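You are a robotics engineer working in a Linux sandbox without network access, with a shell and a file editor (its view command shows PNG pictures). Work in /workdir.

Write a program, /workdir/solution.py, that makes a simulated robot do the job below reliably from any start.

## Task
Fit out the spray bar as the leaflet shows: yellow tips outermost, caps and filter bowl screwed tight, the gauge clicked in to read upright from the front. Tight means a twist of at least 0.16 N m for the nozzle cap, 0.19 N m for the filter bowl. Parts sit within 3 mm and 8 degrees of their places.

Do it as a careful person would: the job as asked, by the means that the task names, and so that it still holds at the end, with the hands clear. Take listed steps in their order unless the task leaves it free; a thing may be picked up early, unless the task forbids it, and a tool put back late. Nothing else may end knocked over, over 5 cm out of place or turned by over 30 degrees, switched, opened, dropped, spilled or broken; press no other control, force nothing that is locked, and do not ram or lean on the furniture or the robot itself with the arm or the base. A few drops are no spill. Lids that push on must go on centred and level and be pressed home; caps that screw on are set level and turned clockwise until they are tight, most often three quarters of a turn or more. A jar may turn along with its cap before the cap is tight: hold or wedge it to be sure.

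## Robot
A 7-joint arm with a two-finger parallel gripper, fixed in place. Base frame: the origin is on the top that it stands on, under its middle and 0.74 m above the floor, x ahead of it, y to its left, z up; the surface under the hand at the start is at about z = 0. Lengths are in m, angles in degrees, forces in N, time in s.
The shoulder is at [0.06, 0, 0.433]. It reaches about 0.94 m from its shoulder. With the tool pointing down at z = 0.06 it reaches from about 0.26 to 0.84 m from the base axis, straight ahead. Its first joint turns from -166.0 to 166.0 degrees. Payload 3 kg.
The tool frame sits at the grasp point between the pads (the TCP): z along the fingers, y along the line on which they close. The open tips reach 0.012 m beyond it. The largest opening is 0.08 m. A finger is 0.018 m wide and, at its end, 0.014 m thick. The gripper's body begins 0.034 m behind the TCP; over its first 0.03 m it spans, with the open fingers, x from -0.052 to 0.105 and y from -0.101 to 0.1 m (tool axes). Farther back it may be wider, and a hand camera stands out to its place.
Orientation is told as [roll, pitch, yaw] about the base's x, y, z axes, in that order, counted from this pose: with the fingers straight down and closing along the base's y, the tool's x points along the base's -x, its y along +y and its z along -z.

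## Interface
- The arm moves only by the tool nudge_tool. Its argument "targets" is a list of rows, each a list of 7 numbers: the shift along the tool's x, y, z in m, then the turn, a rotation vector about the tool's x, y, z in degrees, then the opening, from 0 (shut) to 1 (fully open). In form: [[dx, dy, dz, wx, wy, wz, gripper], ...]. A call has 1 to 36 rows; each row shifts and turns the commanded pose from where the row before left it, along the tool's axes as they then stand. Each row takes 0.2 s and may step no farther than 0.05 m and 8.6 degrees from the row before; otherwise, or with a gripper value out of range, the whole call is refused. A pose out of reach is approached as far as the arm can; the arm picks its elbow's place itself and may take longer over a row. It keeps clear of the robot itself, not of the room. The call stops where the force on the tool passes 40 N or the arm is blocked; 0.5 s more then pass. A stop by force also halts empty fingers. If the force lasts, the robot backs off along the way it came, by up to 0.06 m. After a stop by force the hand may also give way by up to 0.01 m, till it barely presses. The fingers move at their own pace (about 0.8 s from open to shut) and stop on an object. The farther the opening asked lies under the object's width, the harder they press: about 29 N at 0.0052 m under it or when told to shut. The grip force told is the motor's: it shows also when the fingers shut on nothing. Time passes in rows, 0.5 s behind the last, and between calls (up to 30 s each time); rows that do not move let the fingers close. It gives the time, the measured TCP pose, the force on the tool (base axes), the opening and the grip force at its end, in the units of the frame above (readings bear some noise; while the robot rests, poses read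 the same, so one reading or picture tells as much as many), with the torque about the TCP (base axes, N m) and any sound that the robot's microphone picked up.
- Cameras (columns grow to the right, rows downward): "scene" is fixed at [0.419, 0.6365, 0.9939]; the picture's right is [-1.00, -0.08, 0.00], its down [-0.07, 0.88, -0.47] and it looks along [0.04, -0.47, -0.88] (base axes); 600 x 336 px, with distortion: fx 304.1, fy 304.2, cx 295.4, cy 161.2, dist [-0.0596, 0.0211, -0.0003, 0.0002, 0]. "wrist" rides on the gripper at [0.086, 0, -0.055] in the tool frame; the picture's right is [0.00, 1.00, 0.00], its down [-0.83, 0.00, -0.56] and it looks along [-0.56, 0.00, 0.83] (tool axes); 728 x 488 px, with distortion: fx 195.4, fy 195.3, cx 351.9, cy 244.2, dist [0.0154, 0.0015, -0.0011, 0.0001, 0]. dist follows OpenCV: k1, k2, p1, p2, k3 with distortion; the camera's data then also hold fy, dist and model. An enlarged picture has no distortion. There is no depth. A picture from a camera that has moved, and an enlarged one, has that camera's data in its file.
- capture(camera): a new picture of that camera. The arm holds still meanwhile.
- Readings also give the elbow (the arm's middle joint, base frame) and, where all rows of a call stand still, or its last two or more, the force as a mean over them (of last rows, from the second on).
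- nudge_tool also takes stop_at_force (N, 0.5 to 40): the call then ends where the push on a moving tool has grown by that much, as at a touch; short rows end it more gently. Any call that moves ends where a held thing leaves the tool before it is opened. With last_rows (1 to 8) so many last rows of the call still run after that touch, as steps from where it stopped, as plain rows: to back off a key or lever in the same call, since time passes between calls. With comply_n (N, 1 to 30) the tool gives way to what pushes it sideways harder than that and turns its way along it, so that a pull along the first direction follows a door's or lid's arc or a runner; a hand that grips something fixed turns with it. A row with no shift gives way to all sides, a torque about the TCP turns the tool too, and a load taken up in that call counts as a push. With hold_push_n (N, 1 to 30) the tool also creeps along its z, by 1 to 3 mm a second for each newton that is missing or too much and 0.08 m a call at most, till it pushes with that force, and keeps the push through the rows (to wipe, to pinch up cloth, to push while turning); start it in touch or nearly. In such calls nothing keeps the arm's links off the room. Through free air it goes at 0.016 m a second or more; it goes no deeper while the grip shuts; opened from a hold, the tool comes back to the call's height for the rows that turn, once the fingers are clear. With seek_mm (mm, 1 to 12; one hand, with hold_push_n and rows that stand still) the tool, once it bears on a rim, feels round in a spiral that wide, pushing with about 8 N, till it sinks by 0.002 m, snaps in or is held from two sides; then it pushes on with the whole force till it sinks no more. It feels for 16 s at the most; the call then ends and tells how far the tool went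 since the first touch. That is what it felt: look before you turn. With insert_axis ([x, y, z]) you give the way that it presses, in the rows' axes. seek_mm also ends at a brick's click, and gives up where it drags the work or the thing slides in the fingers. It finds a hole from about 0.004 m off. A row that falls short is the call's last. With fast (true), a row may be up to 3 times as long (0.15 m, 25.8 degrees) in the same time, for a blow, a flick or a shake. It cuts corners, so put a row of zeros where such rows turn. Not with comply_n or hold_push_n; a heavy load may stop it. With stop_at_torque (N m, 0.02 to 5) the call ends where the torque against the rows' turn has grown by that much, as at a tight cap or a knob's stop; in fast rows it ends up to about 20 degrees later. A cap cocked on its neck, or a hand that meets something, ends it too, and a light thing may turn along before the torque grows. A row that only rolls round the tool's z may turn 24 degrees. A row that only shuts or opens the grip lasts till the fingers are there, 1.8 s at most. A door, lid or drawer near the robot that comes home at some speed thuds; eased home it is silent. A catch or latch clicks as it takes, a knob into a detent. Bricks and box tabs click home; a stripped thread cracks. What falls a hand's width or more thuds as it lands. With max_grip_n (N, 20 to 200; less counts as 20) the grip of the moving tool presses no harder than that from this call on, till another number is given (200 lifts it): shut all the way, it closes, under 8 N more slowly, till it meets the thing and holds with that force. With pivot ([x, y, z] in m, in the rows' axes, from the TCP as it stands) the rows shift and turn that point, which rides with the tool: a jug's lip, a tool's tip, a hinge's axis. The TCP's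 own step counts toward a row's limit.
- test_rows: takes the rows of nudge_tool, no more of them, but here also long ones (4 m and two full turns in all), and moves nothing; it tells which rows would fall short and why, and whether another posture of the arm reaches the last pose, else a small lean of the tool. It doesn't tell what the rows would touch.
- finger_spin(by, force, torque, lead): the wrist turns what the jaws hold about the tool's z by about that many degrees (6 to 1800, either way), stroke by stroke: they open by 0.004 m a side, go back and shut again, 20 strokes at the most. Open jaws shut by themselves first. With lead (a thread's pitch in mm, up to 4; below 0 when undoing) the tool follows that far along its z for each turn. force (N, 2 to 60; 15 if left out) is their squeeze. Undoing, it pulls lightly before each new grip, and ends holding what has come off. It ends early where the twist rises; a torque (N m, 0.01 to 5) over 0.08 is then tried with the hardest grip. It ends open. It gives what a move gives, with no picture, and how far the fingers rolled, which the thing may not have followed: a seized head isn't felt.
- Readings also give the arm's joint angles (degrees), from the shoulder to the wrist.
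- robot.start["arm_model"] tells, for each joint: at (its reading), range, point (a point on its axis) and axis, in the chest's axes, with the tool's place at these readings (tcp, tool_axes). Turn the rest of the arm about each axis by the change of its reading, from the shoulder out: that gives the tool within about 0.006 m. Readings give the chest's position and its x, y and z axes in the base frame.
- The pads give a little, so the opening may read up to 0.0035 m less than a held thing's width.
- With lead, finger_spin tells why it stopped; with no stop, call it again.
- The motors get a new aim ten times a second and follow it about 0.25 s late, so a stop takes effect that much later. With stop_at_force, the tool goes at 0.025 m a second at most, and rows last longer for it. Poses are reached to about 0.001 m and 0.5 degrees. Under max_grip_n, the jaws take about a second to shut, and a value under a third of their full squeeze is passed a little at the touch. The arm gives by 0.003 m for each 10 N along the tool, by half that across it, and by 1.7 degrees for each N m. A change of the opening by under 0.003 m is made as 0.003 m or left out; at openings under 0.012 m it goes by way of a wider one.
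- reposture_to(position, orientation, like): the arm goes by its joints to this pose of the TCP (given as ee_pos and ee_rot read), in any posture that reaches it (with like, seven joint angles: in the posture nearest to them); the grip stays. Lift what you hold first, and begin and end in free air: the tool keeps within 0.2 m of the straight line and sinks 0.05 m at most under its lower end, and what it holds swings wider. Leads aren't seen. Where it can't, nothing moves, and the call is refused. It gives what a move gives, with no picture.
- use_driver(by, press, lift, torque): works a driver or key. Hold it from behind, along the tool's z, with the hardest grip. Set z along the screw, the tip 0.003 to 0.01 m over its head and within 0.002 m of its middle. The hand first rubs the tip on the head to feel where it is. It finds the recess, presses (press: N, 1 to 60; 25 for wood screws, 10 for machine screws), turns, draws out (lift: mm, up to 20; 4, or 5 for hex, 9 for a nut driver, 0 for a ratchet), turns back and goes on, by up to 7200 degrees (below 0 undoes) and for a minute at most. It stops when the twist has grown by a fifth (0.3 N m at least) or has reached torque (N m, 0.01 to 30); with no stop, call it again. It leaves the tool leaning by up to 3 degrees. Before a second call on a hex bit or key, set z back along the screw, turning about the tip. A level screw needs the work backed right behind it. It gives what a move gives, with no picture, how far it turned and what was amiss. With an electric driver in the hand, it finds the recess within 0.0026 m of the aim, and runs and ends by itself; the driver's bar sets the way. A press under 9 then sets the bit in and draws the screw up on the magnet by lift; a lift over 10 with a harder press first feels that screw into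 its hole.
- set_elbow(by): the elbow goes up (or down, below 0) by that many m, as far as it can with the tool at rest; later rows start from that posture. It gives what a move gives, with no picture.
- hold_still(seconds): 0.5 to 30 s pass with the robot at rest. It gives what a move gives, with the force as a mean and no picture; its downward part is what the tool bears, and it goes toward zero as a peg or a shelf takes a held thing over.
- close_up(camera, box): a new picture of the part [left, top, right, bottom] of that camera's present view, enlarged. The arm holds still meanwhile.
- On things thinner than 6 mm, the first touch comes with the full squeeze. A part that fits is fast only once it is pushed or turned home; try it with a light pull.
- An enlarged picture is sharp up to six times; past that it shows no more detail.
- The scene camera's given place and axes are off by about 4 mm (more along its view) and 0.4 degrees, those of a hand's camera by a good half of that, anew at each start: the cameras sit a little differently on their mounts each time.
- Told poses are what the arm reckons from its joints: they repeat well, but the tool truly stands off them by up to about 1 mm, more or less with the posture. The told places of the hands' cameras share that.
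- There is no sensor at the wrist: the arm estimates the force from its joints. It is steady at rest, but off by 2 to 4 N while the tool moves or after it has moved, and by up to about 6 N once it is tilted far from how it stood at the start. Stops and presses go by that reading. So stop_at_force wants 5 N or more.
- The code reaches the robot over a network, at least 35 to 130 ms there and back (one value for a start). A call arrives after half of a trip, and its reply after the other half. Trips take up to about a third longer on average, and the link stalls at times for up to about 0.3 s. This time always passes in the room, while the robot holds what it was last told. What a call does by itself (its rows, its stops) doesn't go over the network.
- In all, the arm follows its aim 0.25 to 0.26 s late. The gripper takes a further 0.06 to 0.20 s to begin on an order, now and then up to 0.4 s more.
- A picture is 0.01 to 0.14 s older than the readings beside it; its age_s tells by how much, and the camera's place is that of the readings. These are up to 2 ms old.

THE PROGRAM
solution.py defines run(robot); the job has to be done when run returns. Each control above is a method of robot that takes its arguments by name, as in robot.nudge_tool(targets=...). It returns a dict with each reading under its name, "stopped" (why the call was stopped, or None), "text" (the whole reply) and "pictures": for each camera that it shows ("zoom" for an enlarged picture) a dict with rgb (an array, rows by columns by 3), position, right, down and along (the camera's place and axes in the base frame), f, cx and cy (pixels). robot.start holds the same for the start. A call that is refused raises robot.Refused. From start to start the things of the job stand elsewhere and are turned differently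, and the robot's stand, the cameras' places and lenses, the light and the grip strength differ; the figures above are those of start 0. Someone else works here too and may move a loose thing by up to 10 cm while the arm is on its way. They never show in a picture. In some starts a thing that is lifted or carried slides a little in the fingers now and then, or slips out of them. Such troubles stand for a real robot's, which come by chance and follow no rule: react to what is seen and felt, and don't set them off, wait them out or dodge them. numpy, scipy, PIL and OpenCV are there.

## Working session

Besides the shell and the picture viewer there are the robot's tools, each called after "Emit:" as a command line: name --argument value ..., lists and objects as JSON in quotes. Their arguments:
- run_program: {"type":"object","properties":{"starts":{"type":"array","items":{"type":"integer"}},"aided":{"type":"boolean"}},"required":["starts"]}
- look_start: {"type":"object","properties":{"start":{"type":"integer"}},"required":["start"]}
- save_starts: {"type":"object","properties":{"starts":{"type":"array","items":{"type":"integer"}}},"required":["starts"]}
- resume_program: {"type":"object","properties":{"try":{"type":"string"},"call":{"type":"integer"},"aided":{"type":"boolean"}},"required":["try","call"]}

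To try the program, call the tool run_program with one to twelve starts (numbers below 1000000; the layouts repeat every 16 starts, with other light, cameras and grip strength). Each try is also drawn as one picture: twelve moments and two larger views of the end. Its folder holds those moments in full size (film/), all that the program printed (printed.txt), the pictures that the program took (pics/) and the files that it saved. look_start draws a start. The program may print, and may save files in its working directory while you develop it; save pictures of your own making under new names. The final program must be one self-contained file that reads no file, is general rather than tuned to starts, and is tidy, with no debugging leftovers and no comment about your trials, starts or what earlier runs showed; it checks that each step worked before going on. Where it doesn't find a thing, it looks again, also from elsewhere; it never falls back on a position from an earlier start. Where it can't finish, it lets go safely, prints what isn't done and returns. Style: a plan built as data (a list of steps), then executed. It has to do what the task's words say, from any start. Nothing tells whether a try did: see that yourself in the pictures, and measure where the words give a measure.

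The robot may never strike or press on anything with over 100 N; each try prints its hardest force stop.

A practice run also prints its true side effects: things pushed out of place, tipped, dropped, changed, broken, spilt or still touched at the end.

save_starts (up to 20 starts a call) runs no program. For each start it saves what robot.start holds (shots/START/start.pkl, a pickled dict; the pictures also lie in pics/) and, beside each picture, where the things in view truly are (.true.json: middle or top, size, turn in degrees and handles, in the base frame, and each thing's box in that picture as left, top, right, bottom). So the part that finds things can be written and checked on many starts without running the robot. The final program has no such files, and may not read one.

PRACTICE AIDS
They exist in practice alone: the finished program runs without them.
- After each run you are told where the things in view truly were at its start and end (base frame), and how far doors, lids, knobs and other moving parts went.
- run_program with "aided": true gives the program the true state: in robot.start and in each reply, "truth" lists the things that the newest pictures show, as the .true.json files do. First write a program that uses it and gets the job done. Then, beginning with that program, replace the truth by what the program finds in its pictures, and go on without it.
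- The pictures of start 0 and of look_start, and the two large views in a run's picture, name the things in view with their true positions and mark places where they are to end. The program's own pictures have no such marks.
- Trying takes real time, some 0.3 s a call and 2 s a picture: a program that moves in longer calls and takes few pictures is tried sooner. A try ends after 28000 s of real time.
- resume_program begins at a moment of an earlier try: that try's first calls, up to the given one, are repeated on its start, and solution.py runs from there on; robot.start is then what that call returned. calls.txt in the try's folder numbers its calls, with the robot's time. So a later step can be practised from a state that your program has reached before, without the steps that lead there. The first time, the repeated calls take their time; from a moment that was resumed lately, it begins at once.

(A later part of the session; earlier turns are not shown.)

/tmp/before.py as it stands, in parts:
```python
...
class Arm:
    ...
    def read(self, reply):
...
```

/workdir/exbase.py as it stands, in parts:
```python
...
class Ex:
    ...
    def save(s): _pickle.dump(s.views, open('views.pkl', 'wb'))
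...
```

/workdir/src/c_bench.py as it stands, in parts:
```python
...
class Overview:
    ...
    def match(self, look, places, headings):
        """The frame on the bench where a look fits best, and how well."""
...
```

```bash
cd /workdir; for d in runs/050_*; do echo "$d: printed=[$(cat $d/printed.txt | head -3)]"; done; ls runs/050_start200; ls runs/050_start200/film; grep -c . runs/050_start200/calls.txt; grep finger_spin runs/050_start200/calls.txt | cut -c1-300
```

```text
runs/050_start200: printed=[]
runs/050_start201: printed=[]
runs/050_start202: printed=[]
runs/050_start203: printed=[]
runs/050_start204: printed=[]
runs/050_start205: printed=[]
runs/050_start206: printed=[]
runs/050_start207: printed=[]
runs/050_start208: printed=[]
runs/050_start209: printed=[]
runs/050_start210: printed=[]
runs/050_start211: printed=[]
calls.txt
film
film.png
pics
printed.txt
solution.py
00_0s.png
01_33s.png
02_67s.png
03_117s.png
04_176s.png
05_244s.png
06_435s.png
07_607s.png
08_820s.png
09_1108s.png
10_1354s.png
11_1582s.png
816
226 317.8 s finger_spin
227 343.9 s finger_spin
228 356.4 s finger_spin
602 960.0 s finger_spin
603 985.4 s finger_spin
604 998.5 s finger_spin
638 1107.8 s finger_spin
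639 1133.1 s finger_spin
640 1146.0 s finger_spin
703 1285.6 s finger_spin
704 1311.1 s finger_spin
705 1323.7 s finger_spin
774 1478.0 s finger_spin
775 1516.0 s finger_spin
776 1529.2 s finger_spin
```

View /workdir/runs/050_start209/film.png

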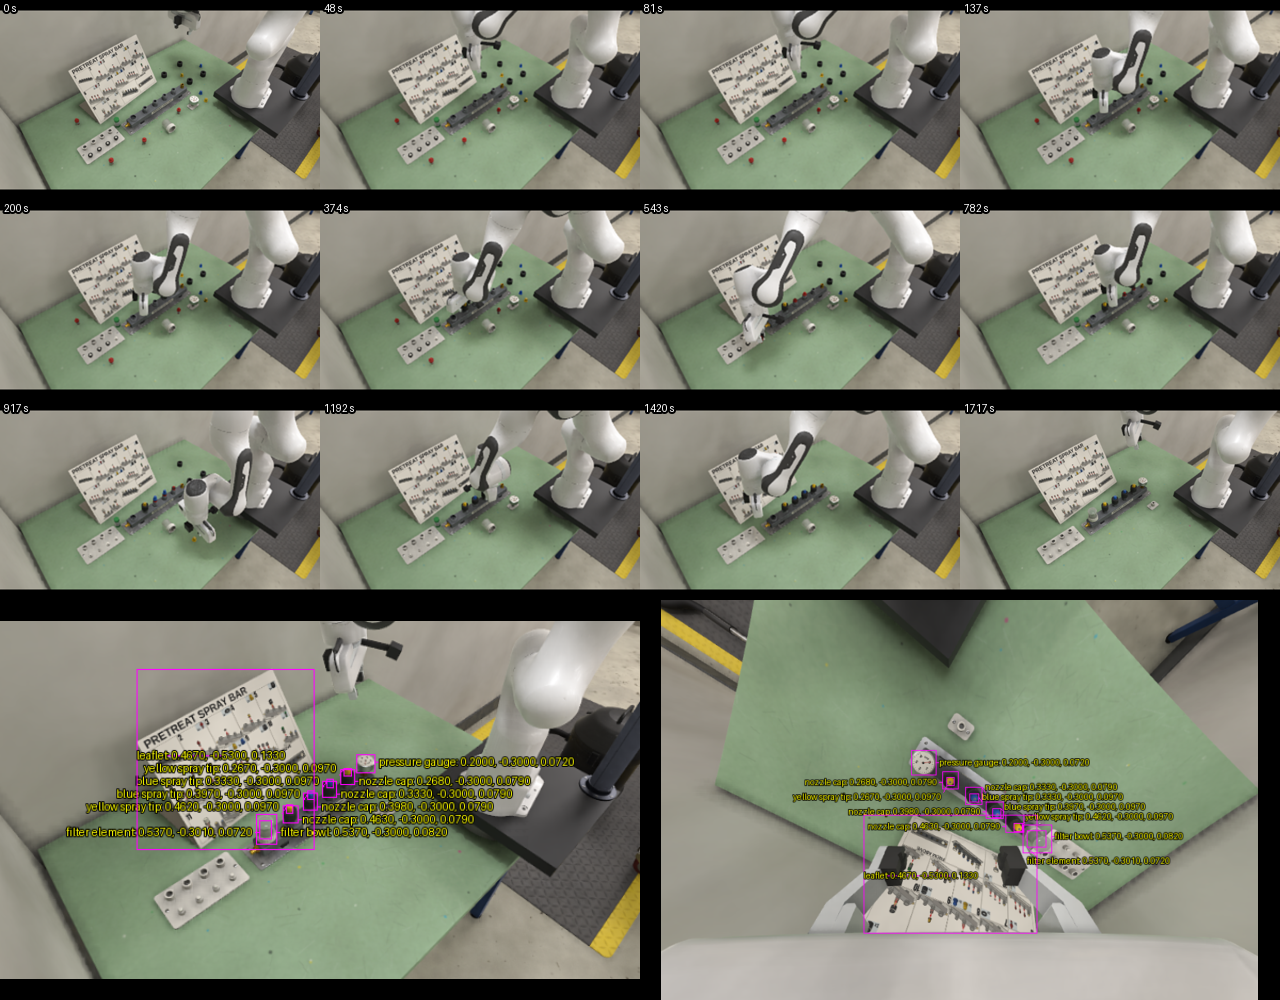

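```bash
cd /workdir
head -12 runs/050_start200/calls.txt; ls runs/050_start200/pics | head -8; ls runs/050_start200/pics | wc -l
cat > rec.py <<'E'
import sys,re
for r in sys.argv[1:]:
    rows=[l.split() for l in open(r+'/calls.txt') if re.match(r'\d+ ',l)]
    out=[]
    for a,b,c in zip(rows,rows[1:],rows[2:]):
        if b[3]=='hold_still' and c[3] not in('capture','close_up'): out.append(f"{b[0]}@{b[1]}")
    print(r[5:],len(rows),'spins',sum(x[3]=='finger_spin' for x in rows),'recoveries',out)
E
python rec.py runs/050_*
```

```text
1 0.8 s nudge_tool
2 3.5 s reposture_to
3 4.6 s hold_still
4 4.7 s close_up
5 5.8 s hold_still
6 6.0 s capture
7 8.5 s reposture_to
8 9.7 s hold_still
9 9.8 s close_up
10 10.9 s hold_still
11 11.0 s capture
12 13.6 s reposture_to
000_scene.json
000_scene.png
000_wrist.json
000_wrist.png
004_zoom.json
004_zoom.png
007_wrist.json
007_wrist.png
382
050_start200 816 spins 15 recoveries []
050_start201 858 spins 15 recoveries ['447@620.5']
050_start202 912 spins 15 recoveries ['199@197.0', '766@1345.7', '862@1575.8']
050_start203 844 spins 15 recoveries []
050_start204 887 spins 14 recoveries ['761@1289.2']
050_start205 819 spins 15 recoveries []
050_start206 835 spins 15 recoveries []
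050_start207 793 spins 15 recoveries ['652@1179.2']
050_start208 901 spins 15 recoveries ['186@198.4']
050_start209 898 spins 16 recoveries []
050_start210 819 spins 15 recoveries []
050_start211 809 spins 15 recoveries []
```

```bash
cd /workdir; cat > recv.py <<'E'
import sys,re,glob,os
from PIL import Image,ImageDraw
items=[]
for r in sys.argv[1:]:
    rows=[l.split() for l in open(r+'/calls.txt') if re.match(r'\d+ ',l)]
    pics=sorted((int(os.path.basename(p).split('_')[0]),p) for p in glob.glob(r+'/pics/*.png'))
    for i,(b,c) in enumerate(zip(rows,rows[1:])):
        if b[3]=='hold_still' and c[3] not in('capture','close_up'):
            n=int(b[0])
            print(r[5:],n,' '.join({'nudge_tool':'n','reposture_to':'R','hold_still':'','close_up':'z','capture':'C','finger_spin':'S'}[x[3]] for x in rows[max(0,i-24):i]).replace('  ',' '))
            sel=[p for p in pics if p[0]<n][-4:]+[p for p in pics if p[0]>n][:1]
            items.append([(f'{r[9:]} #{k}',p) for k,p in sel])
W,H=300,201
im=Image.new('RGB',(5*W,len(items)*H))
for y,row in enumerate(items):
    for x,(t,p) in enumerate(row):
        a=Image.open(p).convert('RGB').resize((W,H)); ImageDraw.Draw(a).text((3,3),t,fill=(255,0,255)); im.paste(a,(x*W,y*H))
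im.save('v/a.png')
E
python recv.py runs/050_*
```

```text
050_start201 447 n z n R R C z n n n z n n n n n z R R
050_start202 199 R R z z n n n n n n n n n z n R R C z
050_start202 766  z n n n z n n R n n n n n C n R R C z
050_start202 862  z z n n n n S S S n n n z n R R R C z
050_start204 761 n n n n C n R C z z z z z z z
050_start207 652 n n n z R R z z n n n n S S S n n n z n
050_start208 186 z z n n n n n n R R n n n n n C R R z z
```

View /workdir/v/a.png

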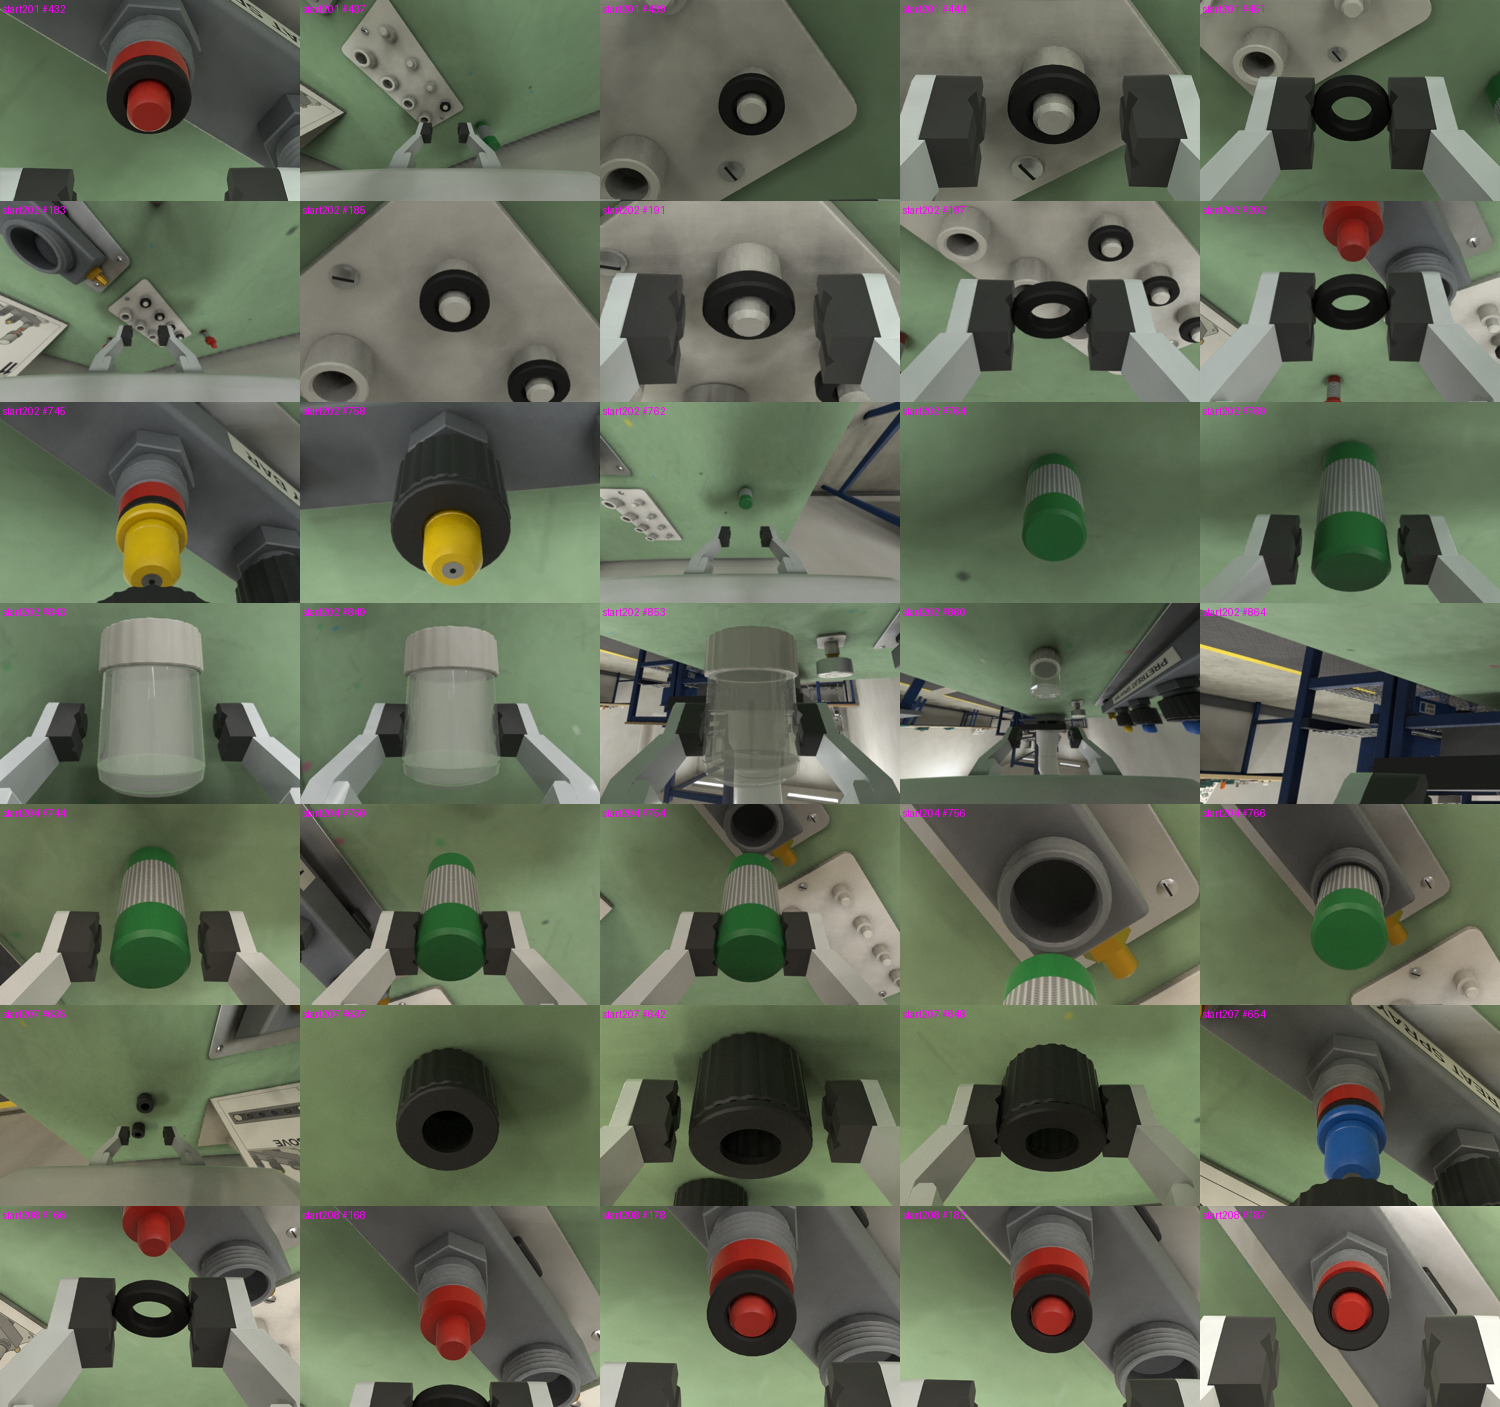

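```bash
cd /workdir; grep -v -E '^[0-9]+ [0-9.]+ s [a-z_]+$' runs/050_start203/calls.txt | head -3; python - <<'E'
s=open('recv.py').read()
s=s.replace("    for i,(b,c)","    pics=[p for p in pics if p[0]>0]; pc=[int(x[0]) for x in rows if x[3] in('capture','close_up')]\n    print(len(pics),len(pc)); pics=[(k,p[1]) for k,p in zip(pc,pics)]\n    for i,(b,c)")
s=s.replace("[-4:]","[-3:]").replace("[:1]\n","[:2]\n")
open('recv.py','w').write(s)
E
python recv.py runs/050_start20{1,2,4,7,8}
```

```text
198 198
050_start201 447 n z n R R C z n n n z n n n n n z R R
231 231
050_start202 199 R R z z n n n n n n n n n z n R R C z
050_start202 766  z n n n z n n R n n n n n C n R R C z
050_start202 862  z z n n n n S S S n n n z n R R R C z
219 219
050_start204 761 n n n n C n R C z z z z z z z
187 187
050_start207 652 n n n z R R z z n n n n S S S n n n z n
206 206
050_start208 186 z z n n n n n n R R n n n n n C R R z z
```

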